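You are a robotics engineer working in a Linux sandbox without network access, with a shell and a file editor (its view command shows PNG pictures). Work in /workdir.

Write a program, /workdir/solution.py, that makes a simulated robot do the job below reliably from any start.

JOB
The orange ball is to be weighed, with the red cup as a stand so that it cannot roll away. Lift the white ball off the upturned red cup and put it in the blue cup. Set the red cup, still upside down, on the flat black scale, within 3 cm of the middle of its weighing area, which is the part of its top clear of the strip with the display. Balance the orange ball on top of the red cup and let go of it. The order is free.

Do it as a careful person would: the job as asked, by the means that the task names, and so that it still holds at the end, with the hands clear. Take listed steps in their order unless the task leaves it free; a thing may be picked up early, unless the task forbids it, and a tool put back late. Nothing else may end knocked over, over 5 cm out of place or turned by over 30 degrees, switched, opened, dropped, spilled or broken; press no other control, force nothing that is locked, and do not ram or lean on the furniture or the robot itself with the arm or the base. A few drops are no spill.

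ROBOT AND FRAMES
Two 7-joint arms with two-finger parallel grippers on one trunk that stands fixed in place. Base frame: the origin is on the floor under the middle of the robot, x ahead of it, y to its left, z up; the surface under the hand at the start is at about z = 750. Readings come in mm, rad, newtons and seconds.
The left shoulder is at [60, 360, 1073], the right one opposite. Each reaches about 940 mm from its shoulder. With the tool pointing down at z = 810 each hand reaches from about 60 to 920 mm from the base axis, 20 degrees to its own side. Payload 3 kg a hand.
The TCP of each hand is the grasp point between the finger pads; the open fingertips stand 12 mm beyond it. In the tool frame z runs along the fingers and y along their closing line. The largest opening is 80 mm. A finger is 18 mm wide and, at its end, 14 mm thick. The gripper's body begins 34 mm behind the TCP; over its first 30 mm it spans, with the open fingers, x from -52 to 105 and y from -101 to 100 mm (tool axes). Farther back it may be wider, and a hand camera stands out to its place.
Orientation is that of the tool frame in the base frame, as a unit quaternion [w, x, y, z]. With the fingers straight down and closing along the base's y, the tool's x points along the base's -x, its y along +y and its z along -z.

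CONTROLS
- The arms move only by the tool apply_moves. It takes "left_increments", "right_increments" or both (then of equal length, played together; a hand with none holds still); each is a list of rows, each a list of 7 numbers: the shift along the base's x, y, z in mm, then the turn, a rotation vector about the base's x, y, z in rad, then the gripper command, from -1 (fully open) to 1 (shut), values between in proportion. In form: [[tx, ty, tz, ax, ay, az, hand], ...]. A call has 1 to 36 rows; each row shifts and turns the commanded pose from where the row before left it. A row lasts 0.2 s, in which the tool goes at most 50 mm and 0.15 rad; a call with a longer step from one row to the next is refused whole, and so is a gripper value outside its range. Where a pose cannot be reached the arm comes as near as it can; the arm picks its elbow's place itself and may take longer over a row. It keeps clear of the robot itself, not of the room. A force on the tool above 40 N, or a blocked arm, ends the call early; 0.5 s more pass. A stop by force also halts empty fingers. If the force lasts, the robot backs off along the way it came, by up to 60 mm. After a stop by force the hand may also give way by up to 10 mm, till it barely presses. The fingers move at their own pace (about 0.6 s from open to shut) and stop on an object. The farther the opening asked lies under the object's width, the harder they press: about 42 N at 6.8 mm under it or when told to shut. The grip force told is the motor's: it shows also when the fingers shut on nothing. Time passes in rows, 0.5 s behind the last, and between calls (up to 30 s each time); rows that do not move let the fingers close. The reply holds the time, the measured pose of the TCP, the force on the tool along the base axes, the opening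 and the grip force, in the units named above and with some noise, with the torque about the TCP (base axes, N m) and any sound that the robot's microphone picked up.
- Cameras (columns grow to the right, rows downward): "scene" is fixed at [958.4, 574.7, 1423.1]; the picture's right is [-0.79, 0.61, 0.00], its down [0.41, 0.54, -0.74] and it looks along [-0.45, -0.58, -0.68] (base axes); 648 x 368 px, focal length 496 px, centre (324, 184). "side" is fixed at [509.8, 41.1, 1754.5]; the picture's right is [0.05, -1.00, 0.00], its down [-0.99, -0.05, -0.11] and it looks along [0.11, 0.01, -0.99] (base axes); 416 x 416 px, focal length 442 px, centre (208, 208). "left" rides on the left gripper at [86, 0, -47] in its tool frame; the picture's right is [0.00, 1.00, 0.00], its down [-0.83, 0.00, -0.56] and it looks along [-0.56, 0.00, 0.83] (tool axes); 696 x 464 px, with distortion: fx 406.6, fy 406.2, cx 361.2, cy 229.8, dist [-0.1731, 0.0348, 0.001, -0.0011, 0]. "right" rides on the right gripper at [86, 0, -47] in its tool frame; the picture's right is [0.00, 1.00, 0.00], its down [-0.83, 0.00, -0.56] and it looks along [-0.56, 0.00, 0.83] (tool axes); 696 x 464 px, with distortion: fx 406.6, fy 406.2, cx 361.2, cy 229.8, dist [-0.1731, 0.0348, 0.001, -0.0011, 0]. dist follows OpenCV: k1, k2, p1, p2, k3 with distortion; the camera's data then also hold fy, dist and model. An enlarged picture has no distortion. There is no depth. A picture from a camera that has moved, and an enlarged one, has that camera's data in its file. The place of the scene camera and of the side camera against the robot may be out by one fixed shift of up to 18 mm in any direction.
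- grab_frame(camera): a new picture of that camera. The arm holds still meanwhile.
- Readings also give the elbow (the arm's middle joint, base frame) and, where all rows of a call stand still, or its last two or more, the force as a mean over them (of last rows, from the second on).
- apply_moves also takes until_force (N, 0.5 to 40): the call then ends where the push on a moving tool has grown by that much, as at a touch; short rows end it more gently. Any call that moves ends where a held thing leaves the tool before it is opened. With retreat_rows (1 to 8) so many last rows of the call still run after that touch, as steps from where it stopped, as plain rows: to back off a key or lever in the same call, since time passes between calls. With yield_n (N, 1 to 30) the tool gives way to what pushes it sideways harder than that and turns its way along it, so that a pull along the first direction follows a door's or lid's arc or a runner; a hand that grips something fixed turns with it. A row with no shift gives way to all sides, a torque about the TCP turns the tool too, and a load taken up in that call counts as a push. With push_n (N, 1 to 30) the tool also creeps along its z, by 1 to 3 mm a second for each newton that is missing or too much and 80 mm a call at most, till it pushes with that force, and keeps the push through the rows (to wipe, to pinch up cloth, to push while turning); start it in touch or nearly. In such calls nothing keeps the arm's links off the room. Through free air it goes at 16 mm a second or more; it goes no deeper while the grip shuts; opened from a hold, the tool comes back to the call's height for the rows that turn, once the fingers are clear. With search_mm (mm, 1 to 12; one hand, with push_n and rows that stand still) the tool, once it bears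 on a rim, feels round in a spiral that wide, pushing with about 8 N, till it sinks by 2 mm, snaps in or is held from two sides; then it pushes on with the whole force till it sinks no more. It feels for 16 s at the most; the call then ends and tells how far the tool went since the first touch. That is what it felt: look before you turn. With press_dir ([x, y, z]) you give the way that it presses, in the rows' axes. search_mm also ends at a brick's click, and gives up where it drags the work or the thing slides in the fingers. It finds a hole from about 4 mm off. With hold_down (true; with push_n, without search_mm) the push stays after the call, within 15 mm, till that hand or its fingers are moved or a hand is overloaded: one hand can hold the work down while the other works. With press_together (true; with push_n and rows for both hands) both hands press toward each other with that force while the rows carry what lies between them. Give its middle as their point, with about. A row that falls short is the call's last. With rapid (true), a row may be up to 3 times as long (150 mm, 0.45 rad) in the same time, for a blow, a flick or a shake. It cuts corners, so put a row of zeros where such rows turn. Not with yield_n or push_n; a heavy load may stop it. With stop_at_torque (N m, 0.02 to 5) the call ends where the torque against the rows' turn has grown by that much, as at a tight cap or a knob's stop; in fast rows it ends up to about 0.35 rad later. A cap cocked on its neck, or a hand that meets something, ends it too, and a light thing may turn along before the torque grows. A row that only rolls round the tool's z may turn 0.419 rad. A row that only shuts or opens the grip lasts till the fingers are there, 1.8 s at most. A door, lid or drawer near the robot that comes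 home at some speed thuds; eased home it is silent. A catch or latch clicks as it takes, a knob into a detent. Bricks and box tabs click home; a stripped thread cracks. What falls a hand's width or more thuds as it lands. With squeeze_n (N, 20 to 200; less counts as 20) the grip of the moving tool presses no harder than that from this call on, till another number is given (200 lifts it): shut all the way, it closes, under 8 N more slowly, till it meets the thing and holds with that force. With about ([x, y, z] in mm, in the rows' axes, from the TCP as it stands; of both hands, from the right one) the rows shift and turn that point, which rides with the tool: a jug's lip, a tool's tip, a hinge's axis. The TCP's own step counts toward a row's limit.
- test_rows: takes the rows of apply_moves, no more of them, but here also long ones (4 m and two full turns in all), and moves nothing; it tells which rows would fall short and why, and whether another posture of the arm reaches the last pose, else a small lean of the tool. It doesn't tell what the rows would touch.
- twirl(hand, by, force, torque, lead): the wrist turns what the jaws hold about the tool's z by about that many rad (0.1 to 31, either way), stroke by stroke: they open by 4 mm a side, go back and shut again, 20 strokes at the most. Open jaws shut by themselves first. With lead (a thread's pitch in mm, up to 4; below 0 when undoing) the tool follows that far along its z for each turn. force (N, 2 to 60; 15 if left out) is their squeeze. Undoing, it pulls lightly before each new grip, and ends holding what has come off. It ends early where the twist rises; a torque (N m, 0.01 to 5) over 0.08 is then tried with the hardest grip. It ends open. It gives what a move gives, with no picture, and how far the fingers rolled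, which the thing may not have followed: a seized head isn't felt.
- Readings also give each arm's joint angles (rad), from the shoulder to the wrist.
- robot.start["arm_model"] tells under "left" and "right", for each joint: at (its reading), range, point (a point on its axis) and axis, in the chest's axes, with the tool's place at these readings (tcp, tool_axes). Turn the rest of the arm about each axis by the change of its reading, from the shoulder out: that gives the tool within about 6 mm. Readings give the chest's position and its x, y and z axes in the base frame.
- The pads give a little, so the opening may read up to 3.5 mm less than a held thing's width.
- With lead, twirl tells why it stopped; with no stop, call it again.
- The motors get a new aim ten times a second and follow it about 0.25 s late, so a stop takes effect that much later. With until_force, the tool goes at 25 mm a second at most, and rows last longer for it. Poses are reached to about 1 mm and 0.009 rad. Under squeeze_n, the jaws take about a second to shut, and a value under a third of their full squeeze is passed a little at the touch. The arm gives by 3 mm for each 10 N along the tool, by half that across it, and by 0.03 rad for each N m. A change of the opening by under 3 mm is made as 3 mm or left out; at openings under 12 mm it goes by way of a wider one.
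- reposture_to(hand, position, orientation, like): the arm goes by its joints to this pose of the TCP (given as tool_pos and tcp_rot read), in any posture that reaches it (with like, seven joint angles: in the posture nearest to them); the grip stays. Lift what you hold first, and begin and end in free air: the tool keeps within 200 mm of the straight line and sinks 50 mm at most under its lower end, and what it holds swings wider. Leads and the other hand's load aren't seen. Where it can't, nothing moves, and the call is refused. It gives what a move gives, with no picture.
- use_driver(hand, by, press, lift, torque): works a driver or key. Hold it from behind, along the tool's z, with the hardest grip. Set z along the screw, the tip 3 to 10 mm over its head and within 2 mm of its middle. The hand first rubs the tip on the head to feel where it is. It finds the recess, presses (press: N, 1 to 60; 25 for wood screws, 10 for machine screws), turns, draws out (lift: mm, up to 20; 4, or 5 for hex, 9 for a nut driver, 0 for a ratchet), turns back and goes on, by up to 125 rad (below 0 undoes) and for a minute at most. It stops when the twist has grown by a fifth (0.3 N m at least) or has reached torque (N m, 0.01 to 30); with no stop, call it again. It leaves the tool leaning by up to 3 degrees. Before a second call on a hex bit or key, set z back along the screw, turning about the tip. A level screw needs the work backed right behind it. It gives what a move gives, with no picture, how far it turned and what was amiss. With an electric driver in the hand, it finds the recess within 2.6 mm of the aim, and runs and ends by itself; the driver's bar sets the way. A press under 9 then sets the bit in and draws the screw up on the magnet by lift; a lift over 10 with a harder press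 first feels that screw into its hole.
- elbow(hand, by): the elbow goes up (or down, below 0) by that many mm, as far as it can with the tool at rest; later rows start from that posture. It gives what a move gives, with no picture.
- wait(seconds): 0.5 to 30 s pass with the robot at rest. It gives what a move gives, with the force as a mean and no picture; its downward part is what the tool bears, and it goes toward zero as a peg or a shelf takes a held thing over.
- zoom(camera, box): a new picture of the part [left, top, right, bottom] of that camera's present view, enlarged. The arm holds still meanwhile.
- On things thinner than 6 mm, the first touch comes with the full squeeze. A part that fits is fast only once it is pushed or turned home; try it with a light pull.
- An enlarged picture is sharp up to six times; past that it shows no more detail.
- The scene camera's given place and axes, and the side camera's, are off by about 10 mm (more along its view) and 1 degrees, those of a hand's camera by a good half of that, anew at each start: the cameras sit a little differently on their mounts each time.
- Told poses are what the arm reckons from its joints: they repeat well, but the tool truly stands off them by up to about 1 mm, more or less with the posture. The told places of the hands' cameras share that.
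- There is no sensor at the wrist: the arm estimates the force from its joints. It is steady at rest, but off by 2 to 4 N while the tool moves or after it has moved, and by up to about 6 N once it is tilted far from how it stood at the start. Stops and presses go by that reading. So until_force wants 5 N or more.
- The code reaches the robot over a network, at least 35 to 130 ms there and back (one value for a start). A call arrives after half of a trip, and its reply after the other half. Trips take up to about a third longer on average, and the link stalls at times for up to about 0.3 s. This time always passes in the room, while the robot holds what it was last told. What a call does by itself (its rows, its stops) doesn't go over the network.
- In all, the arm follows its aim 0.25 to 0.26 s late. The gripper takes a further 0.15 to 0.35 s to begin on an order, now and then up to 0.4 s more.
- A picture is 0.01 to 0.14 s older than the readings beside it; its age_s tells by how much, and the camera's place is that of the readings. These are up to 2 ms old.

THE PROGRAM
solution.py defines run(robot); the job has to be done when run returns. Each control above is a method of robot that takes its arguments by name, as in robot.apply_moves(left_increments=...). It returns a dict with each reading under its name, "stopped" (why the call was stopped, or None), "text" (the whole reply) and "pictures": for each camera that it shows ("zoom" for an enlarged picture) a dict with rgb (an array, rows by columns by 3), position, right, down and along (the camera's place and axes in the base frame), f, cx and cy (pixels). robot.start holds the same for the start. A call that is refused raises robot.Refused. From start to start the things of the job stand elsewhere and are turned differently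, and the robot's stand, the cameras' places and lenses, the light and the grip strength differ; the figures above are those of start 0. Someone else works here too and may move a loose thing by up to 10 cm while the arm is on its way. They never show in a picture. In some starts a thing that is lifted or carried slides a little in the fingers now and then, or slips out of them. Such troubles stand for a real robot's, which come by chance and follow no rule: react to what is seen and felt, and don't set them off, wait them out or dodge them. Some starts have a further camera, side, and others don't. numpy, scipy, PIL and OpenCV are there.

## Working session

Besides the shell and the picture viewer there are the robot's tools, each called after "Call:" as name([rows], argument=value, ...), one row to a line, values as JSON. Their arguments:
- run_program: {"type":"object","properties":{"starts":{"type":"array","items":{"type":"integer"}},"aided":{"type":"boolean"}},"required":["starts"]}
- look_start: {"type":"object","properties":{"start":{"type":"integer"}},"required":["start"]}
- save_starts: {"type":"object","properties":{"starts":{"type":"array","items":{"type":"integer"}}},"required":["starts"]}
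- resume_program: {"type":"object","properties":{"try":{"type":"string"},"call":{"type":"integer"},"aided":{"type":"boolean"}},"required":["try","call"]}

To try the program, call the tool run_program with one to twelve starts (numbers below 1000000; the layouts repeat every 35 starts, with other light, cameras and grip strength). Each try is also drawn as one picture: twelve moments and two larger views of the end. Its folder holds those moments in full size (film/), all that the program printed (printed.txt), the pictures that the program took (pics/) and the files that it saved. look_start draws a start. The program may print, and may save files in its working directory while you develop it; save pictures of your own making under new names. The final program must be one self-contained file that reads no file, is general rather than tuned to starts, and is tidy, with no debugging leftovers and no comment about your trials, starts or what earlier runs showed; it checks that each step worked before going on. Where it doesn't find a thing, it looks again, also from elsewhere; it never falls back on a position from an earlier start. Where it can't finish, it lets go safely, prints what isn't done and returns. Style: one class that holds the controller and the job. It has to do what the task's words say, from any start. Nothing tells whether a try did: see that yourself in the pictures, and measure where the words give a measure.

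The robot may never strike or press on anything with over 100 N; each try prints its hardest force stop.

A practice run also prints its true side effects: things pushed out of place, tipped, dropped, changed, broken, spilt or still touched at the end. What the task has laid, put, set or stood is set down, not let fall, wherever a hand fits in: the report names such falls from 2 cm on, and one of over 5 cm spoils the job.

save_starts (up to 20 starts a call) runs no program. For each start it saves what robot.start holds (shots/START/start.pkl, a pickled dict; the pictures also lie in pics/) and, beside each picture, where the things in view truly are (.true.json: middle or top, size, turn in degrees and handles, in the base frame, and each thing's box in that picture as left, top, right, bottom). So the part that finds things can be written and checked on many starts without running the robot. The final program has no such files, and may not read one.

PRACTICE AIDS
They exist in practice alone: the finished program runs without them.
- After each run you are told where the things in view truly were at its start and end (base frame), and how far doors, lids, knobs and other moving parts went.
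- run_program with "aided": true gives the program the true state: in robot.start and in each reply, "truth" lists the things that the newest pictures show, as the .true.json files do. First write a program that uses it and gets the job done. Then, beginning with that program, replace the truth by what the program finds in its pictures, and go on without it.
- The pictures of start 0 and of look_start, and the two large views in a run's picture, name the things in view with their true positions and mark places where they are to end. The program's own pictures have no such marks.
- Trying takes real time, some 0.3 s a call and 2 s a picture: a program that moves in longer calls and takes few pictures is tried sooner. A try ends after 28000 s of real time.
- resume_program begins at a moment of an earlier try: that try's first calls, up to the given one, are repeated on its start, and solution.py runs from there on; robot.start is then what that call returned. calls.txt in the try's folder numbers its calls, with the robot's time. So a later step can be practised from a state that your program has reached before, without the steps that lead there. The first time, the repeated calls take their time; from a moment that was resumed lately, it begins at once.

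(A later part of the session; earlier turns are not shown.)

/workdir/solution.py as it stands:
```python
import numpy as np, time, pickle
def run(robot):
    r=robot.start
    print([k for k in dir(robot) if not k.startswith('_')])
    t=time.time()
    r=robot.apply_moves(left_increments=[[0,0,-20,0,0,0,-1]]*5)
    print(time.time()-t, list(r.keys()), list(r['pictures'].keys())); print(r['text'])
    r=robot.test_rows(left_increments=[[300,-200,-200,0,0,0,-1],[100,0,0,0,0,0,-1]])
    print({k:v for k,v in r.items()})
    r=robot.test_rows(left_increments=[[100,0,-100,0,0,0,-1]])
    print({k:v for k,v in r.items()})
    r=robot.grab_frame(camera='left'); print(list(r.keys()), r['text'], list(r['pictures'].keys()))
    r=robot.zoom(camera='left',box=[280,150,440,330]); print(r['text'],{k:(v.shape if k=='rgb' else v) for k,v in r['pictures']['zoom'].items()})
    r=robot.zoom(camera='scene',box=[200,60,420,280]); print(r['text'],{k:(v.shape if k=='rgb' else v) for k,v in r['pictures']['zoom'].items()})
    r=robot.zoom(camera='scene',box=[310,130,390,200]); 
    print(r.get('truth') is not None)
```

Call:
run_program(starts=[7], aided=true)

```text
start 7: the program ran to its end; ended at 2 s after 7 calls; force stops 0; side effects: none; picture: runs/003_start7/film.png
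truly, at the start (base frame, mm): table tennis ball middle [637.0, 320.0, 816.0], turned -90.0 degrees; small plastic cup middle [507.0, 51.0, 772.0], turned 175.0 degrees; small plastic cup middle [637.0, 320.0, 774.0], turned -90.0 degrees; bench scale pan top [628.0, -210.0, 768.0], turned -90.0 degrees; table tennis ball middle [615.0, 55.0, 774.0], turned -90.0 degrees; upturned red cup top [637.0, 320.0, 796.0], turned -90.0 degrees; table tennis ball middle [598.0, -30.0, 774.0], turned -90.0 degrees; ball tray middle [610.0, 10.0, 764.0], turned -90.0 degrees; bench scale tare button middle [524.0, -265.0, 769.0], slid to -0.0 (shut 0.0, open 2.0); bench scale middle [610.0, -210.0, 759.0], turned -90.0 degrees; small plastic cup middle [730.0, -40.0, 772.0], turned -90.0 degrees; yellow link wire middle [631.0, 406.0, 755.0]; tool box clasp middle [791.0, 9.0, 825.0], turned to 0.0 degrees (shut 0.0, open 80.0); white return wire middle [639.0, 427.0, 754.0]; taped wire joint middle [591.0, 496.0, 755.0], turned -104.0 degrees; barrel power plug middle [570.0, 547.0, 761.0], turned -124.0 degrees
truly, at the end (base frame, mm): table tennis ball middle [637.0, 320.0, 816.0], turned -90.0 degrees; small plastic cup middle [507.0, 51.0, 772.0], turned 175.0 degrees; small plastic cup middle [637.0, 320.0, 774.0], turned -90.0 degrees; bench scale pan top [628.0, -210.0, 768.0], turned -90.0 degrees; table tennis ball middle [615.0, 55.0, 774.0], turned -90.0 degrees; upturned red cup top [637.0, 320.0, 796.0], turned -90.0 degrees; table tennis ball middle [598.0, -30.0, 774.0], turned -90.0 degrees; yellow link wire middle [631.0, 406.0, 755.0]; ball tray middle [610.0, 10.0, 764.0], turned -90.0 degrees; white return wire middle [639.0, 427.0, 754.0]; taped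 wire joint middle [591.0, 496.0, 755.0], turned -104.0 degrees; spare wire connector middle [593.0, 511.0, 753.0], turned -148.0 degrees; bench scale tare button middle [524.0, -265.0, 769.0], slid to -0.0 (shut 0.0, open 2.0); bench scale middle [610.0, -210.0, 759.0], turned -90.0 degrees; barrel power plug middle [570.0, 547.0, 761.0], turned -124.0 degrees; barrel power jack middle [596.0, 529.0, 760.0], turned -124.0 degrees
truly, parts that move: bench scale tare button slides from 0 (shut) to 2 (open) mm: -0 at the start, -0 to -0 on the way, -0 at the end; tool box clasp turns from 0 (shut) to 80 (open) degrees: 0 at the start, 0 to 0 on the way, 0 at the end
able tennis ball', 'centre': [615.0, 55.0, 774.0], 'size': [40.0, 40.0, 40.0], 'yaw': -90.0, 'tilt': 0, 'foot_top_z': [754.0, 794.0]}, {'name': 'upturned red cup', 'top': [637.0, 320.0, 796.0], 'size': [24.0, 24.0], 'yaw': -90.0}, {'name': 'table tennis ball', 'centre': [598.0, -30.0, 774.0], 'size': [40.0, 40.0, 40.0], 'yaw': -90.0, 'tilt': 0, 'foot_top_z': [754.0, 794.0]}, {'name': 'yellow link wire', 'centre': [631.0, 406.0, 755.0], 'corners': [[691.0, 352.0, 753.0], [593.0, 476.0, 758.0], [593.0, 476.0, 758.0], [691.0, 352.0, 753.0]], 'top_z': 759.0}, {'name': 'ball tray', 'centre': [610.0, 10.0, 764.0], 'size': [170.0, 110.0, 28.0], 'yaw': -90.0, 'tilt': 0, 'foot_top_z': [750.0, 778.0]}, {'name': 'white return wire', 'centre': [639.0, 427.0, 754.0], 'corners': [[713.0, 424.0, 753.0], [594.0, 476.0, 753.0], [596.0, 441.0, 753.0], [710.0, 421.0, 753.0]], 'top_z': 755.0}, {'name': 'taped wire joint', 'centre': [591.0, 496.0, 755.0], 'size': [40.0, 17.0, 7.0], 'yaw': -104.0, 'tilt': 2, 'foot_top_z': [752.0, 759.0]}, {'name': 'bench scale tare button', 'centre': [524.0, -265.0, 769.0], 'handles': [[524.0,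 -265.0, 771.0]], 'moves': 'slides', 'axis': [0.0, 0.0, -1.0], 'now': -0.0, 'shut_open': [0.0, 2.0]}, {'name': 'bench scale', 'centre': [610.0, -210.0, 759.0], 'size': [170.0, 220.0, 18.0], 'yaw': -90.0, 'tilt': 0, 'foot_top_z': [750.0, 768.0]}, {'name': 'barrel power plug', 'centre': [570.0, 547.0, 761.0], 'size': [10.0, 10.0, 42.0], 'yaw': -124.0, 'tilt': 88, 'foot_top_z': [755.0, 767.0]}, {'name': 'barrel power jack', 'centre': [596.0, 529.0, 760.0], 'size': [14.0, 12.0, 37.0], 'yaw': -124.0, 'tilt': 88, 'foot_top_z': [753.0, 767.0]}, {'name': 'three-wire connector', 'centre': [699.0, 352.0, 753.0], 'size': [14.0, 8.0, 2.0], 'yaw': -18.0, 'tilt': 0, 'foot_top_z': [752.0, 754.0]}], 'pictures': {}}
['stopped', 'text', 'taken', 'truth', 'pictures'] taken ['left']
2.51 times; it has an f, cx and cy of its own {'position': array([ 344.6,  318.6, 1001.1]), 'right': array([-0.0011,  1.    , -0.0021]), 'down': array([0.8266, 0.002 , 0.5628]), 'along': array([ 0.5628, -0.0011, -0.8266]), 'f': 1021.3, 'cx': 350.8, 'cy': 203.5, 'age_s': 0.047, 'rgb': (460, 696, 3)}
1.67 times; it has an f, cx and cy of its own {'position': array([ 533.1, -690.3, 1372.4]), 'right': array([0.997 , 0.0772, 0.    ]), 'down': array([ 0.0456, -0.5892, -0.8067]), 'along': array([-0.0623,  0.8043, -0.591 ]), 'f': 679.9, 'cx': 347.4, 'cy': 207.4, 'age_s': 0.049, 'rgb': (368, 648, 3)}
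True
```

```bash
cd /workdir; ls -R runs/003_start7; cat runs/003_start7/calls.txt; sed -e "s/'truth': \[.*'pictures'/'pictures'/" runs/003_start7/printed.txt | cut -c1-900; ls runs
```

```text
runs/003_start7:
calls.txt
film
film.png
pics
printed.txt
solution.py

runs/003_start7/film:
00_0s.png
01_0s.png
02_0s.png
03_0s.png
04_0s.png
05_0s.png
06_2s.png
07_2s.png
08_2s.png
09_2s.png
10_2s.png
11_2s.png

runs/003_start7/pics:
000_left.json
000_left.png
000_right.json
000_right.png
000_scene.json
000_scene.png
000_side.json
000_side.png
004_left.json
004_left.png
005_zoom.json
005_zoom.png
006_zoom.json
006_zoom.png
007_zoom.json
007_zoom.png
1 1.6 s apply_moves
2 1.6 s test_rows
3 1.7 s test_rows
4 1.8 s grab_frame
5 1.9 s zoom
6 2.0 s zoom
7 2.1 s zoom
['Refused', 'start']
0.6168677806854248 ['stopped', 'text', 'time_s', 'left_tool_pos', 'left_tcp_rot', 'left_contact_force', 'left_wrist_torque', 'left_grip_width', 'left_grasp_force', 'left_joint angles', 'left_elbow', 'right_tool_pos', 'right_tcp_rot', 'right_contact_force', 'right_wrist_torque', 'right_grip_width', 'right_grasp_force', 'right_joint angles', 'right_elbow', "left joints allow a turn about the tool's z of", 'chest position', 'chest axes', 'truth', 'pictures'] []
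time_s: 1.6
left_tool_pos: [430.0, 319.2, 953.8]
left_tcp_rot: [0.0, 0.0, 1.0, 0.0]
left_contact_force: [-0.1, 0.3, -0.4]
left_wrist_torque: [-0.12, -0.13, 0.11]
left_grip_width: 79.9
left_grasp_force: 0.1
left_joint angles: [0.061, -0.342, 0.052, 2.773, 0.028, 0.71, 0.091]
left_elbow: [31.0, 357.1, 1398.0]
right_tool_pos: [481.0, -68.0, 1023.5]
right_tcp_rot: [0.001, 0.001, 1.0, 0.0]
right_contact_force: [0.3, 0.3, -0.1]
right_wrist_torque: [-0.04, 0.0, 0.03]
right_grip_width: 79.9
right_grasp_force: 0.2
right_joint angles: [0.534, -0.051, 0.072, 2.258, 0.003, 0.932, 0.606]
right_elbow: [114.0, -321.0, 1393.0]
left joints allow a turn about the tool's z of: [4.538, -2.793]
chest position: [-0.1, -0.1, 1073.0]
chest axes: [[1.0, 0.0, 0.0001], [0.0, 1.0, 0.0], [-0.0001, 0.0, 1.0]]
{'stopped': None, 'text': 'left hand would fall short: row 2 (row 2: the arm is stretched; short by 9.0 mm and 0.0 rad; no clear posture reaches the last pose from here; it does with the tool turned by [0.0, -0.524, 0.0] rad about the base axes)', 'left hand would fall short': 'row 2 (row 2: the arm is stretched; short by 9.0 mm and 0.0 rad; no clear posture reaches the last pose from here; it does with the tool turned by [0.0, -0.524, 0.0] rad about the base axes)', 'pictures': {}}
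{'stopped': None, 'text': 'every row is in reach', 'every row is in reach': '', 'pictures': {}}
['stopped', 'text', 'taken', 'truth', 'pictures'] taken ['left']
2.51 times; it has an f, cx and cy of its own {'position': array([ 344.6,  318.6, 1001.1]), 'right': array([-0.0011,  1.    , -0.0021]), 'down': array([0.8266, 0.002 , 0.5628]), 'along': array([ 0.5628, -0.0011, -0.8266]), 'f': 1021.3, 'cx': 350.8, 'cy': 203.5, 'age_s': 0.047, 'rgb': (460, 696, 3)}
1.67 times; it has an f, cx and cy of its own {'position': array([ 533.1, -690.3, 1372.4]), 'right': array([0.997 , 0.0772, 0.    ]), 'down': array([ 0.0456, -0.5892, -0.8067]), 'along': array([-0.0623,  0.8043, -0.591 ]), 'f': 679.9, 'cx': 347.4, 'cy': 207.4, 'age_s': 0.049, 'rgb': (368, 648, 3)}
True
003_start7
```

View /workdir/runs/003_start7/pics/005_zoom.png

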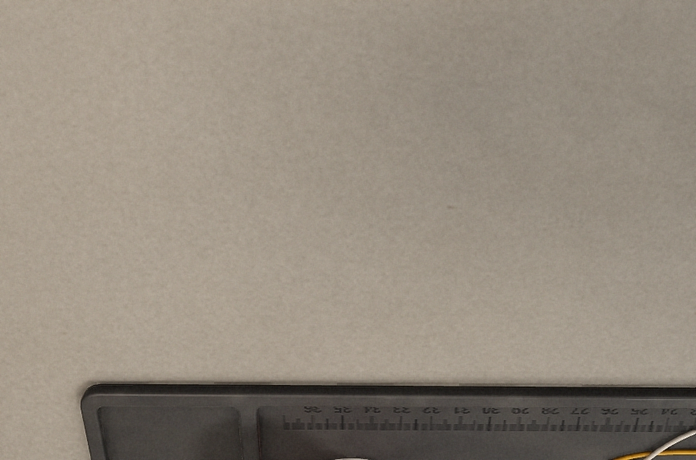

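View /workdir/runs/003_start7/pics/006_zoom.png

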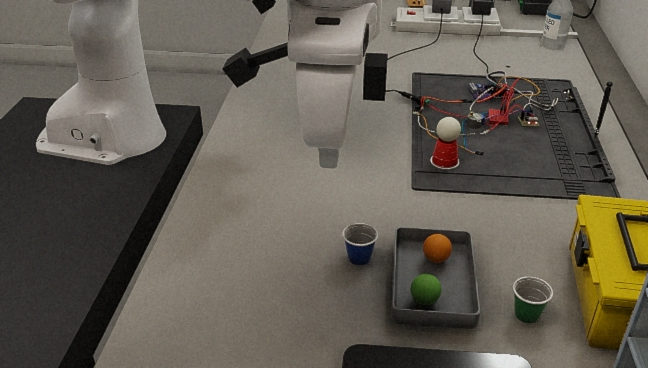

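```bash
cd /workdir; cat > aided1.py <<'E'
import numpy as np, pickle
from scipy.spatial.transform import Rotation as Ro
DOWN=np.diag([-1.,1,-1])
def ori(yaw=0,tilt=0,az=0):
    ax=np.array([np.sin(az),-np.cos(az),0])
    return Ro.from_rotvec(ax*tilt).as_matrix()@Ro.from_rotvec([0,0,yaw]).as_matrix()@DOWN
class J:
    def __init__(s,robot):
        s.r=robot; s.last=robot.start; s.g={'left':-1,'right':-1}; s.log=[]; s.truth=robot.start['truth']
    def pose(s,h):
        q=s.last[h+'_tcp_rot']; return np.array(s.last[h+'_tool_pos']),Ro.from_quat(list(q[1:])+[q[0]]).as_matrix()
    def go(s,h,p,R=None,step=45,**kw):
        p0,R0=s.pose(h); R=R0 if R is None else R
        d=np.array(p)-p0; w=Ro.from_matrix(R@R0.T).as_rotvec()
        n=int(max(1,np.ceil(np.linalg.norm(d)/step),np.ceil(np.linalg.norm(w)/.14)))
        rows=[list(d/n)+list(w/n)+[s.g[h]]]*n
        for i in range(0,n,36):
            s.last=s.r.apply_moves(**{h+'_increments':rows[i:i+36]},**kw)
        p1,R1=s.pose(h)
        print('go',h,np.round(p,1),'err',np.round(p1-p,1),np.round(Ro.from_matrix(R1@R.T).magnitude(),3),s.last['stopped'],'F',s.last[h+'_contact_force'],'w',s.last[h+'_grip_width'],s.last[h+'_grasp_force'],s.last['time_s'], s.extra())
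    def extra(s):
        return [l for l in s.last['text'].split('\n') if not l.startswith(('left_','right_','time_s','chest','left joints','right joints'))]
    def grip(s,h,w,n=1,**kw):
        s.g[h]=float(np.clip(1-w/40,-1,1))
        s.last=s.r.apply_moves(**{h+'_increments':[[0]*6+[s.g[h]]]*n},**kw)
        print('grip',h,w,'->',s.last[h+'_grip_width'],s.last[h+'_grasp_force'],s.last['time_s'],s.extra())
    def snap(s,h,tag):
        r=s.r.grab_frame(camera=h); p=r['pictures'][h]
        s.log.append(dict(tag=tag,hand=h,pic=p,pose=s.pose(h),truth=r['truth'],w=s.last[h+'_grip_width']))
        print('  snap',tag,[(t['name'][:12],t['centre'],t['tilt']) for t in r['truth'] if t['name'] in('table tennis ball','small plastic cup')])
    def view(s,h,B,R,d=220,off=(0,0)):
        t=np.array([86,0,-47.])+d*np.array([-.56,0,.83])+np.array([off[0]*-.83,off[1],off[0]*-.56])
        s.go(h,np.array(B)-R@t,R)
def run(robot):
    j=J(robot); T=robot.start['truth']
    red=np.array([t['top'] for t in T if t['name']=='upturned red cup'][0])
    pan=np.array([t['top'] for t in T if t['name']=='bench scale pan'][0])
    W=red+[0,0,20]; O=np.array([red[0]-22,red[1]-265,774])
    blue=np.array([t['centre'] for t in T if t['name']=='small plastic cup' and t['tilt']==0][0])
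    j.go('right',[450,-350,1050],DOWN)
    j.go('left',[480,200,1080],DOWN); j.snap('left','survey')
    j.snap('right','survey')
    for R,d,off in [(ori(),300,(0,0)),(ori(.7,.0),220,(0,50)),(ori(0,.3,np.pi/2),220,(-40,0)),(ori(-.7,0),220,(0,-50)),(ori(0,.3,-np.pi/2),220,(30,0)),(ori(),160,(0,0))]:
        j.view('left',W,R,d,off); j.snap('left','calW')
    j.go('left',W+[0,0,55],DOWN); j.snap('left','hoverW')
    j.go('left',W+[0,0,7],DOWN,step=15); j.snap('left','atW')
    j.grip('left',48); j.grip('left',0,squeeze_n=20); j.snap('left','gripW')
    j.go('left',W+[0,0,80],DOWN,step=15); j.snap('left','heldW')
    j.go('left',blue+[-40,0,140],DOWN,step=30); j.snap('left','farB')
    j.go('left',blue+[0,0,90],DOWN,step=30); j.snap('left','hoverB')
    j.go('left',[blue[0],blue[1],809],DOWN,step=10); j.snap('left','atB')
    j.grip('left',46); j.snap('left','relB')
    j.go('left',blue+[0,0,110],DOWN,step=20); j.grip('left',80); j.snap('left','afterB')
    j.go('left',red+[0,0,80],DOWN); j.go('left',red+[0,0,45],DOWN);j.snap('left','hoverR')
    j.go('left',red+[0,0,-12],DOWN,step=15); j.snap('left','atR')
    j.grip('left',55); j.grip('left',0,squeeze_n=20); j.snap('left','gripR')
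    j.go('left',red+[0,0,20],DOWN,step=15); j.snap('left','heldR')
    S=np.array([470,0,783.])
    j.go('left',[470,red[1],816],DOWN,step=30); j.go('left',S+[0,0,30],DOWN,step=30);j.snap('left','overS')
    j.go('left',S+[0,0,-6],DOWN,step=3,until_force=6); j.snap('left','atS')
    j.grip('left',60); j.go('left',S+[0,0,80],DOWN,step=20); j.snap('left','afterS')
    j.go('left',[450,400,1000],DOWN)
    for R,d,off in [(ori(),300,(0,0)),(ori(.7,.0),230,(0,50)),(ori(0,.3,np.pi/2),230,(-40,0)),(ori(-.5,0),230,(0,-50)),(ori(0,.3,-np.pi/2),230,(30,0)),(ori(),190,(0,0))]:
        j.view('right',O,R,d,off); j.snap('right','calO')
    j.view('right',pan,DOWN,330); j.snap('right','scale')
    j.go('right',S+[0,0,120],DOWN); j.go('right',S+[0,0,57],DOWN); j.snap('right','hoverR')
    j.go('right',S+[0,0,-1],DOWN,step=15); j.grip('right',55); j.grip('right',0,squeeze_n=20); j.snap('right','gripR')
    j.go('right',S+[0,0,45],DOWN,step=15); j.go('right',[470,pan[1],828],DOWN,step=30); j.snap('right','toScale')
    j.go('right',[pan[0],pan[1],828],DOWN,step=30); j.snap('right','overScale')
    j.go('right',[pan[0],pan[1],795],DOWN,step=3,until_force=6); j.snap('right','atScale')
    j.grip('right',60); j.go('right',pan+[0,0,90],DOWN,step=20); j.snap('right','afterScale')
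    j.go('right',O+[0,0,100],DOWN); j.go('right',O+[0,0,60],DOWN); j.snap('right','hoverO')
    j.go('right',O+[0,0,2],DOWN,step=15); j.grip('right',48); j.grip('right',0,squeeze_n=20); j.snap('right','gripO')
    j.go('right',O+[0,0,95],DOWN,step=20); j.snap('right','heldO')
    j.go('right',pan+[0,0,44+22+40],DOWN,step=30); j.snap('right','overCup')
    j.go('right',pan+[0,0,44+22+8],DOWN,step=10); j.snap('right','nearCup')
    j.go('right',pan+[0,0,44+22-6],DOWN,step=2,until_force=5); j.snap('right','atCup')
    j.grip('right',46); j.snap('right','relCup'); j.grip('right',70)
    j.go('right',pan+[0,0,150],DOWN,step=15); j.snap('right','end')
    j.last=robot.wait(seconds=5); j.view('right',pan,DOWN,300); j.snap('right','end2')
    pickle.dump(j.log,open('log.pkl','wb'))
E
cp aided1.py solution.py
```

```text
(no output)
```

Call:
run_program(starts=[0], aided=true)

```text
start 0: the program ran to its end; ended at 111 s after 109 calls; force stops 0; side effects: none; picture: runs/004_start0/film.png
truly, at the start (base frame, mm): table tennis ball middle [687.0, 320.0, 816.0], turned -90.0 degrees; small plastic cup middle [722.0, 173.0, 772.0], turned -49.0 degrees; small plastic cup middle [687.0, 320.0, 774.0], turned -90.0 degrees; bench scale pan top [678.0, -210.0, 768.0], turned -90.0 degrees; table tennis ball middle [665.0, 55.0, 774.0], turned -90.0 degrees; upturned red cup top [687.0, 320.0, 796.0], turned -90.0 degrees; bench scale tare button middle [574.0, -265.0, 769.0], slid to -0.0 (shut 0.0, open 2.0); table tennis ball middle [648.0, -30.0, 774.0], turned -90.0 degrees; bench scale middle [660.0, -210.0, 759.0], turned -90.0 degrees; ball tray middle [660.0, 10.0, 764.0], turned -90.0 degrees; small plastic cup middle [780.0, -40.0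, 772.0], turned -90.0 degrees; battery tester middle [630.0, -410.0, 767.0], turned -90.0 degrees; yellow link wire middle [681.0, 406.0, 755.0]; battery tester slider middle [608.0, -441.0, 779.0], slid to -0.0 (shut 0.0, open 12.0); tool box clasp middle [841.0, 9.0, 825.0], turned to 0.0 degrees (shut 0.0, open 80.0); white return wire middle [689.0, 427.0, 754.0]
truly, at the end (base frame, mm): table tennis ball middle [722.0, 173.0, 772.0], turned -90.0 degrees; small plastic cup middle [722.0, 173.0, 772.0], turned -49.0 degrees; small plastic cup middle [679.0, -210.0, 790.0], turned -90.0 degrees; bench scale pan top [678.0, -210.0, 768.0], turned -90.0 degrees; table tennis ball middle [678.0, -210.0, 832.0], turned -90.0 degrees; upturned red cup top [679.0, -210.0, 812.0], turned -90.0 degrees; bench scale tare button middle [574.0, -265.0, 769.0], slid to -0.0 (shut 0.0, open 2.0); bench scale middle [660.0, -210.0, 759.0], turned -90.0 degrees; battery tester spring contact middle [608.0, -373.0, 775.0], slid to -0.0 (shut 0.0, open 4.0); table tennis ball middle [648.0, -11.0, 774.0], turned 38.0 degrees; battery tester middle [630.0, -410.0, 767.0], turned -90.0 degrees; battery tester slider middle [608.0, -441.0, 779.0], slid to -0.0 (shut 0.0, open 12.0); ball tray middle [659.0, -5.0, 764.0], turned -90.0 degrees; battery middle [755.0, -372.0, 757.0], turned 84.0 degrees; small plastic cup middle [780.0, -40.0, 772.0], turned -90.0 degrees; taped wire joint middle [641.0, 496.0, 755.0], turned -104.0 degrees
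truly, parts that move: bench scale tare button slides from 0 (shut) to 2 (open) mm: -0 at the start, -0 to -0 on the way, -0 at the end; battery tester slider slides from 0 (shut) to 12 (open) mm: -0 at the start, -0 to -0 on the way, -0 at the end; tool box clasp turns from 0 (shut) to 80 (open) degrees: 0 at the start, 0 to 0 on the way, 0 at the end; motor shaft turns from 0 (shut) to 360 (open) degrees: -0 at the start, -0 to -0 on the way, -0 at the end; tool box handle turns from 0 (shut) to 90 (open) degrees: -0 at the start, -0 to -0 on the way, -0 at the end; tool box lid turns from 0 (shut) to 100 (open) degrees: -0 at the start, -0 to -0 on the way, -0 at the end; battery tester spring contact slides from 0 (shut) to 4 (open) mm: -0 at the start, -0 to -0 on the way, -0 at the end; third left parts cabinet drawer slides from 0 (shut) to 125 (open) mm: 0 at the start, 0 to 0 on the way, 0 at the end
.8 97.5 []
  snap overCup [('table tennis', [722.0, 173.0, 772.0], 2), ('small plasti', [722.0, 173.0, 772.0], 0), ('small plasti', [679.0, -210.0, 790.0], 180), ('table tennis', [678.0, -209.0, 861.0], 4), ('small plasti', [780.0, -40.0, 772.0], 0), ('table tennis', [648.0, -11.0, 774.0], 94)]
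go right [ 678. -210.  842.] err [ 0.7 -0.3  0.2] 0.004 None F [0.2, 1.0, 4.0] w 32.3 16.5 98.9 []
  snap nearCup [('table tennis', [722.0, 173.0, 772.0], 2), ('small plasti', [722.0, 173.0, 772.0], 0), ('small plasti', [680.0, -210.0, 790.0], 180), ('table tennis', [678.0, -210.0, 828.0], 4), ('small plasti', [780.0, -40.0, 772.0], 0), ('table tennis', [648.0, -11.0, 774.0], 94)]
go right [ 678. -210.  828.] err [ 0.8 -0.3 14.4] 0.004 stopped in row 3 (right hand): the force on the tool changed by as much as was asked; the commanded pose now lies on the row's line, as far along as the tool got F [0.5, 0.8, 4.1] w 32.3 16.4 100.2 ["stopped in row 3 (right hand): the force on the tool changed by as much as was asked; the commanded pose now lies on the row's line, as far along as the tool got"]
  snap atCup [('table tennis', [722.0, 173.0, 772.0], 2), ('small plasti', [722.0, 173.0, 772.0], 0), ('small plasti', [679.0, -210.0, 790.0], 180), ('table tennis', [678.0, -210.0, 829.0], 4), ('small plasti', [780.0, -40.0, 772.0], 0), ('table tennis', [648.0, -11.0, 774.0], 94)]
grip right 46 -> 46.3 0.0 101.4 []
  snap relCup [('table tennis', [722.0, 173.0, 772.0], 2), ('small plasti', [722.0, 173.0, 772.0], 0), ('small plasti', [679.0, -210.0, 790.0], 180), ('table tennis', [678.0, -210.0, 832.0], 4), ('small plasti', [780.0, -40.0, 772.0], 0), ('table tennis', [648.0, -11.0, 774.0], 94)]
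grip right 70 -> 70.3 0.0 102.6 []
go right [ 678. -210.  918.] err [-0.7  0.1 -0.6] 0.004 None F [-0.8, 0.7, -1.2] w 70.3 0.0 104.3 []
  snap end [('table tennis', [722.0, 173.0, 772.0], 2), ('small plasti', [722.0, 173.0, 772.0], 0), ('small plasti', [679.0, -210.0, 790.0], 180), ('table tennis', [678.0, -210.0, 832.0], 4), ('table tennis', [648.0, -11.0, 774.0], 94), ('small plasti', [780.0, -40.0, 772.0], 0)]
go right [ 596. -210.  970.] err [-0.4 -0.5 -0.1] 0.011 None F [0.8, 0.3, 0.3] w 70.3 0.1 111.1 []
  snap end2 [('table tennis', [722.0, 173.0, 772.0], 2), ('small plasti', [722.0, 173.0, 772.0], 0), ('small plasti', [679.0, -210.0, 790.0], 180), ('table tennis', [678.0, -210.0, 832.0], 4), ('table tennis', [648.0, -11.0, 774.0], 94), ('small plasti', [780.0, -40.0, 772.0], 0)]
```

```bash
cd /workdir; ls runs/004_start0 ; cat > short.py <<'E'
import sys,re
for l in open(sys.argv[1]):
    l=l.rstrip().replace("'table tennis', ",'b').replace("'small plasti', ",'c').replace('.0,',',').replace('.0]',']').replace('stopped in row','STOP')
    print(l[:170])
E
python3 short.py runs/004_start0/printed.txt | grep -v "snap cal" | tail -n +9
```

```text
calls.txt
film
film.png
log.pkl
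pics
printed.txt
solution.py
go left [624.9 355.1 929.5] err [0.6 0.5 0.8] 0.012 None F [1.5, 0.1, 0.8] w 80.0 0.0 12.0 []
go left [683.4 320.  901.8] err [0.6 0.7 0.1] 0.006 None F [0.6, 0.8, -0.4] w 80.0 0.1 13.2 []
go left [687. 320. 871.] err [ 0.2 -0.9 -0.2] 0.006 None F [1, -1.6, -0.5] w 80.0 0.0 14.2 []
  snap hoverW [(b[687, 320, 816], 0), (c[722, 173, 772], 0), (c[687, 320, 774], 180), (b[665, 55, 774], 0)]
go left [687. 320. 823.] err [-0.2 -0.3  1. ] 0.009 None F [1.7, 1.2, 1.3] w 80.0 0.0 15.6 []
  snap atW [(b[687, 320, 816], 0), (c[722, 173, 772], 0), (c[687, 320, 774], 180), (b[665, 55, 774], 0)]
grip left 48 -> 48.0 0.0 16.8 []
grip left 0 -> 32.5 18.5 19.1 []
  snap gripW [(b[687, 320, 816], 0), (c[722, 173, 772], 0), (c[687, 320, 774], 180), (b[665, 55, 774], 0)]
go left [687. 320. 896.] err [-0.7 -0.2 -0.4] 0.007 None F [0.9, 0.5, -0.6] w 32.5 18.7 20.7 []
  snap heldW [(b[687, 320, 888], 1), (c[722, 173, 772], 0), (c[687, 320, 774], 180), (b[665, 55, 774], 0)]
go left [682. 173. 912.] err [ 0.4 -0.2  0.5] 0.008 None F [-0.6, 1.2, 1.1] w 32.5 19.0 22.3 []
  snap farB [(b[683, 173, 905], 1), (c[722, 173, 772], 0), (c[687, 320, 774], 180), (b[665, 55, 774], 0), (b[648, -30, 774], 0), (c[780, -40, 772], 0)]
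go left [722. 173. 862.] err [-0.3  0.  -0.6] 0.003 None F [0.1, -0.1, -1.1] w 32.5 18.5 23.7 []
  snap hoverB [(b[722, 173, 854], 1), (c[722, 173, 772], 0), (c[687, 320, 774], 180), (b[665, 55, 774], 0), (b[648, -30, 774], 0), (c[780, -40, 772], 0)]
go left [722. 173. 809.] err [-0.7  0.1  0.2] 0.002 None F [1.4, 1, 1.4] w 32.5 18.4 25.5 []
  snap atB [(b[722, 173, 802], 1), (c[722, 173, 772], 0), (c[687, 320, 774], 180), (b[665, 55, 774], 0), (b[648, -30, 774], 0), (c[780, -40, 772], 0)]
grip left 46 -> 45.5 0.0 26.5 []
  snap relB [(b[722, 173, 772], 2), (c[722, 173, 772], 0), (c[687, 320, 774], 180), (b[665, 55, 774], 0), (b[648, -30, 774], 0), (c[780, -40, 772], 0)]
go left [722. 173. 882.] err [ 0.2  0.  -0.4] 0.007 None F [1.8, 0.1, -0.7] w 45.5 0.0 27.9 []
grip left 80 -> 79.4 0.1 29.3 []
  snap afterB [(b[722, 173, 772], 2), (c[722, 173, 772], 0), (c[687, 320, 774], 180), (b[665, 55, 774], 0), (b[648, -30, 774], 0), (c[780, -40, 772], 0)]
go left [687. 320. 876.] err [-0.3  0.   0.2] 0.007 None F [0.3, -0.1, 1.9] w 79.4 0.0 30.7 []
go left [687. 320. 841.] err [-0.1  0.5 -0.3] 0.005 None F [0.5, 0.3, 0.7] w 79.4 0.0 31.5 []
  snap hoverR [(b[722, 173, 772], 2), (c[722, 173, 772], 0), (c[687, 320, 774], 180), (b[665, 55, 774], 0)]
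go left [687. 320. 784.] err [ 0.7 -0.5  0.2] 0.005 None F [1.2, -0.3, 0.9] w 79.4 0.1 32.9 []
  snap atR [(b[722, 173, 772], 2), (c[722, 173, 772], 0), (c[687, 320, 774], 180), (b[665, 55, 774], 0)]
grip left 55 -> 55.4 0.1 34.9 []
grip left 0 -> 37.0 18.5 36.9 []
  snap gripR [(b[722, 173, 772], 2), (c[722, 173, 772], 0), (c[687, 319, 775], 180), (b[665, 55, 774], 0)]
go left [687. 320. 816.] err [-0.9  0.8 -0.8] 0.006 None F [1.3, -0.1, 0.7] w 36.8 18.0 38.1 []
  snap heldR [(b[722, 173, 772], 2), (c[722, 173, 772], 0), (c[686, 321, 806], 179), (b[665, 55, 774], 0)]
go left [470. 320. 816.] err [ 1.3 -0.3  0.1] 0.004 None F [2.3, 0.2, 1] w 36.8 18.1 40.3 []
go left [470.   0. 813.] err [-0.6 -0.3 -0.3] 0.007 None F [0.4, 0.2, 0.2] w 36.8 18.5 43.0 []
  snap overS [(b[722, 173, 772], 2), (c[722, 173, 772], 0), (c[469, 0, 803], 180), (b[665, 55, 774], 0), (b[648, -30, 774], 0), (c[780, -40, 772], 0)]
go left [470.   0. 777.] err [ 0.8 -0.4  5. ] 0.005 STOP 12 (left hand): the force on the tool changed by as much as was asked; the commanded pose now lies on the row's l
  snap atS [(b[722, 173, 772], 2), (c[722, 173, 772], 0), (c[470, -1, 772], 180), (b[665, 55, 774], 0), (b[648, -30, 774], 0), (c[780, -40, 772], 0)]
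grip left 60 -> 59.8 0.1 47.3 []
go left [470.   0. 863.] err [0.2 0.3 0. ] 0.006 None F [2.4, 0.7, -0.5] w 59.8 0.0 48.9 []
  snap afterS [(b[722, 173, 772], 2), (c[722, 173, 772], 0), (c[470, 0, 772], 180), (b[665, 55, 774], 0), (b[648, -30, 774], 0), (c[780, -40, 772], 0)]
go left [ 450  400 1000] err [-0.2  0.4 -0.3] 0.004 None F [1.7, 0.3, -0.3] w 59.8 0.1 51.6 []
go right [583.  55. 976.] err [-0.9 -0.1  0.7] 0.005 None F [-0.6, 1, -0.1] w 80.0 0.2 54.2 []
go right [664.5 -10.8 917.9] err [ 0.4 -0.6 -0.2] 0.005 None F [-1.1, 0.8, 0.9] w 80.0 0.0 56.0 []
go right [655.4   5.9 932.9] err [0.6 0.  0.5] 0.009 None F [0.8, 1.7, 0.1] w 80.0 0.0 57.8 []
go right [651.4 119.4 917.9] err [-0.6  0.  -1. ] 0.006 None F [0.8, 0.6, 1.2] w 80.0 0.0 59.6 []
go right [597.3  92.6 895.4] err [ 0.6 -0.6  1.4] 0.005 None F [-0.2, 1.2, 1.4] w 80.0 0.0 61.2 []
go right [644.6  55.  884.7] err [-1.1  1.  -0.9] 0.007 None F [-0.3, 0.4, -1.1] w 80.0 0.0 63.1 []
go right [ 579.2 -210.   994.9] err [ 0.5 -0.5  0.3] 0.007 None F [0.1, 1.1, 0.5] w 80.0 0.0 66.1 []
  snap scale [(b[722, 173, 772], 2), (c[722, 173, 772], 0), (c[470, 0, 772], 180), (b[665, 55, 774], 0), (b[648, -30, 774], 0)]
go right [470.   0. 903.] err [ 0.7  0.5 -0.8] 0.003 None F [-0.6, 0.1, 0.1] w 80.0 0.1 67.9 []
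go right [470.   0. 840.] err [-0.1  0.1  0.8] 0.003 None F [0.7, 1.8, 1] w 80.0 0.2 68.9 []
  snap hoverR [(b[722, 173, 772], 2), (c[722, 173, 772], 0), (c[470, 0, 772], 180), (b[665, 55, 774], 0), (b[648, -30, 774], 0), (c[780, -40, 772], 0)]
go right [470.   0. 782.] err [ 0.  -0.2 -0.3] 0.006 None F [1.1, 0.9, 0.5] w 80.0 0.0 70.5 []
grip right 55 -> 55.0 0.1 71.6 []
grip right 0 -> 37.1 17.7 73.6 []
  snap gripR [(b[722, 173, 772], 2), (c[722, 173, 772], 0), (c[470, 0, 773], 180), (b[665, 55, 774], 0), (b[648, -30, 774], 0), (c[780, -40, 772], 0)]
go right [470.   0. 828.] err [-0.2 -0.3  0.1] 0.007 None F [1.2, 0.8, -0.1] w 37.1 18.0 75.0 []
go right [ 470. -210.  828.] err [-0.4 -0.7  0.1] 0.003 None F [1.1, -0.1, -0.6] w 37.1 18.5 77.0 []
  snap toScale [(b[722, 173, 772], 2), (c[722, 173, 772], 0), (c[470, -210, 819], 180), (b[665, 55, 774], 0), (b[648, -30, 774], 0)]
go right [ 678. -210.  828.] err [0.5 1.3 0.7] 0.006 None F [-0.7, 1.8, 0.8] w 37.0 18.1 79.0 []
  snap overScale [(b[722, 173, 772], 2), (c[722, 173, 772], 0), (c[679, -208, 820], 180), (b[665, 55, 774], 0), (b[648, -30, 774], 0), (c[780, -40, 772], 0)]
go right [ 678. -210.  795.] err [1.4 0.4 4.2] 0.003 STOP 12 (right hand): the force on the tool changed by as much as was asked; the commanded pose now lies on the row's
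  snap atScale [(b[722, 173, 772], 2), (c[722, 173, 772], 0), (c[680, -209, 790], 180), (b[665, 55, 774], 0), (b[648, -30, 774], 0), (c[780, -40, 772], 0)]
grip right 60 -> 60.1 0.2 83.5 []
go right [ 678. -210.  858.] err [-0.4  0.3  0.1] 0.003 None F [1, 2, 0.3] w 60.1 0.1 84.6 []
  snap afterScale [(b[722, 173, 772], 2), (c[722, 173, 772], 0), (c[679, -210, 790], 180), (b[665, 55, 774], 0), (b[648, -30, 774], 0), (c[780, -40, 772], 0)]
go right [665.  55. 874.] err [-0.1 -0.4 -0.6] 0.007 None F [0.3, 1.1, -0.2] w 60.1 0.0 87.3 []
go right [665.  55. 834.] err [0.3 0.1 1.8] 0.007 None F [-0.5, -0.2, 0.9] w 60.1 0.0 88.0 []
  snap hoverO [(b[722, 173, 772], 2), (c[722, 173, 772], 0), (c[679, -210, 790], 180), (b[665, 55, 774], 0), (b[648, -30, 774], 0), (c[780, -40, 772], 0)]
go right [665.  55. 776.] err [ 2.4  1.5 11.7] 0.032 None F [-6.1, -2.9, 21.1] w 59.8 0.2 89.5 []
grip right 48 -> 48.0 0.6 90.6 []
grip right 0 -> 32.5 17.3 92.8 []
  snap gripO [(b[722, 173, 772], 2), (c[722, 173, 772], 0), (c[679, -210, 790], 180), (b[667, 60, 774], 3), (b[651, -5, 774], 92), (c[780, -40, 772], 0)]
go right [665.  55. 869.] err [ -2.9  -4.2 -13.9] 0.031 None F [0.4, 0.2, -0.1] w 32.3 16.6 95.1 []
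  snap heldO [(b[722, 173, 772], 2), (c[722, 173, 772], 0), (c[679, -210, 790], 180), (b[661, 51, 842], 6), (b[648, -11, 774], 94), (c[780, -40, 772], 0)]
go right [ 678. -210.  874.] err [0.3 0.5 0.6] 0.008 None F [-0.6, 1, -0.8] w 32.3 16.8 97.5 []
  snap overCup [(b[722, 173, 772], 2), (c[722, 173, 772], 0), (c[679, -210, 790], 180), (b[678, -209, 861], 4), (c[780, -40, 772], 0), (b[648, -11, 774], 94)]
go right [ 678. -210.  842.] err [ 0.7 -0.3  0.2] 0.004 None F [0.2, 1, 4] w 32.3 16.5 98.9 []
  snap nearCup [(b[722, 173, 772], 2), (c[722, 173, 772], 0), (c[680, -210, 790], 180), (b[678, -210, 828], 4), (c[780, -40, 772], 0), (b[648, -11, 774], 94)]
go right [ 678. -210.  828.] err [ 0.8 -0.3 14.4] 0.004 STOP 3 (right hand): the force on the tool changed by as much as was asked; the commanded pose now lies on the row
  snap atCup [(b[722, 173, 772], 2), (c[722, 173, 772], 0), (c[679, -210, 790], 180), (b[678, -210, 829], 4), (c[780, -40, 772], 0), (b[648, -11, 774], 94)]
grip right 46 -> 46.3 0.0 101.4 []
  snap relCup [(b[722, 173, 772], 2), (c[722, 173, 772], 0), (c[679, -210, 790], 180), (b[678, -210, 832], 4), (c[780, -40, 772], 0), (b[648, -11, 774], 94)]
grip right 70 -> 70.3 0.0 102.6 []
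go right [ 678. -210.  918.] err [-0.7  0.1 -0.6] 0.004 None F [-0.8, 0.7, -1.2] w 70.3 0.0 104.3 []
  snap end [(b[722, 173, 772], 2), (c[722, 173, 772], 0), (c[679, -210, 790], 180), (b[678, -210, 832], 4), (b[648, -11, 774], 94), (c[780, -40, 772], 0)]
go right [ 596. -210.  970.] err [-0.4 -0.5 -0.1] 0.011 None F [0.8, 0.3, 0.3] w 70.3 0.1 111.1 []
  snap end2 [(b[722, 173, 772], 2), (c[722, 173, 772], 0), (c[679, -210, 790], 180), (b[678, -210, 832], 4), (b[648, -11, 774], 94), (c[780, -40, 772], 0)]
```

View /workdir/runs/004_start0/film.png

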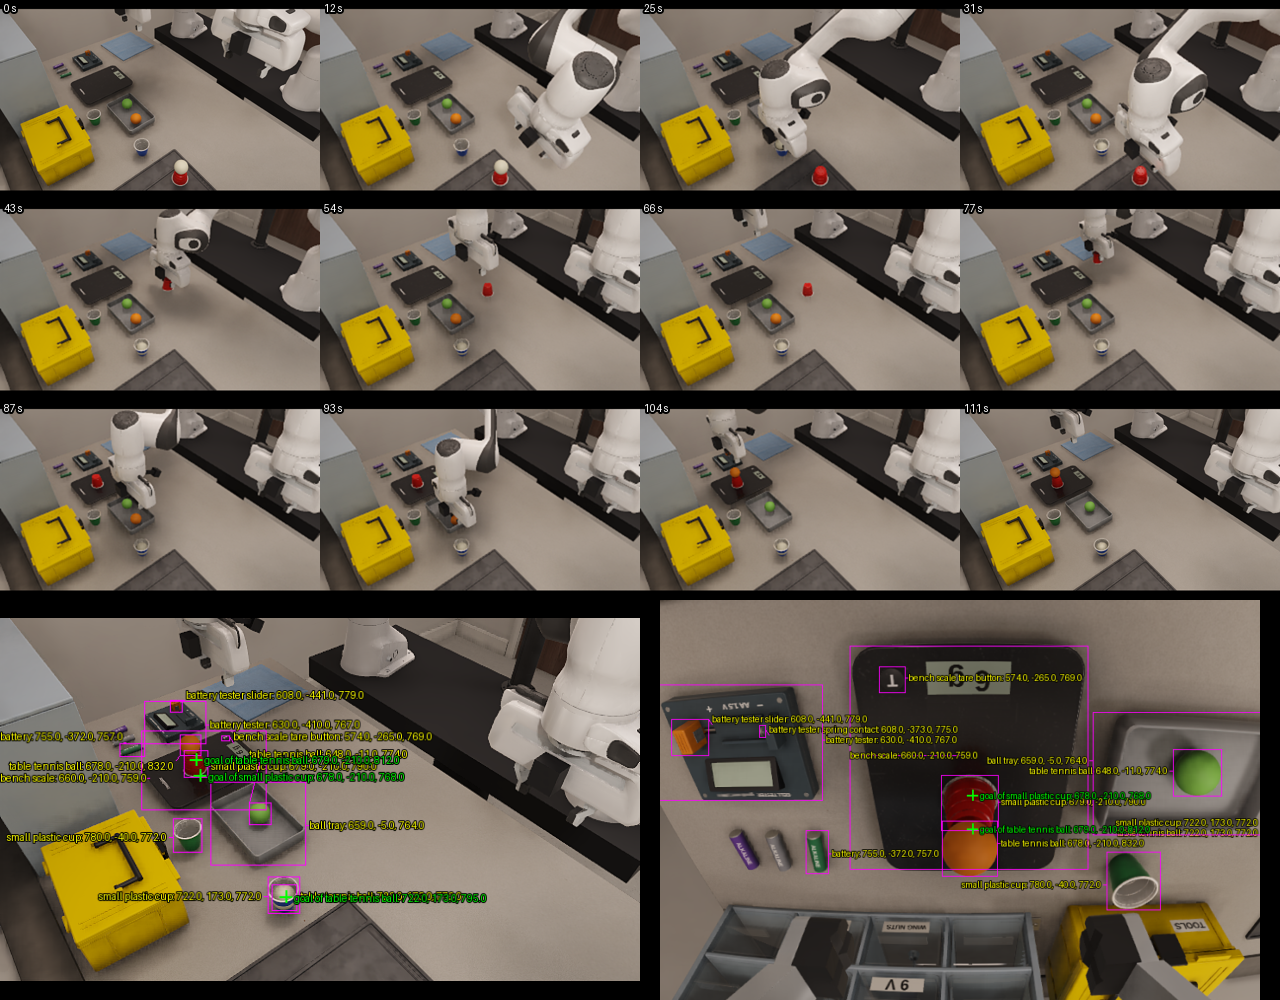

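```bash
cd /workdir; cat > mlog.py <<'E'
import pickle,sys,numpy as np,cv2
L=pickle.load(open(sys.argv[1],'rb')); tags=sys.argv[2].split(','); cols=int(sys.argv[3]); sc=float(sys.argv[4]) if len(sys.argv)>4 else 1
ims=[]
for k,e in enumerate(L):
    if e['tag'] in tags or str(k) in tags:
        im=e['pic']['rgb'][:,:,::-1].copy(); cv2.putText(im,f"{k} {e['tag']}",(5,25),0,0.8,(0,255,255),2); ims.append(cv2.resize(im,None,fx=sc,fy=sc,interpolation=cv2.INTER_AREA))
h,w=ims[0].shape[:2];rows=(len(ims)+cols-1)//cols
M=np.zeros((rows*h,cols*w,3),np.uint8)
for k,i in enumerate(ims): M[k//cols*h:k//cols*h+i.shape[0],k%cols*w:k%cols*w+i.shape[1]]=i
cv2.imwrite('my/log.png',M)
E
python3 mlog.py runs/004_start0/log.pkl hoverW,gripW,heldW,farB,hoverB,atB,afterB,heldR,overCup 3 0.9
```

```text
(no output)
```

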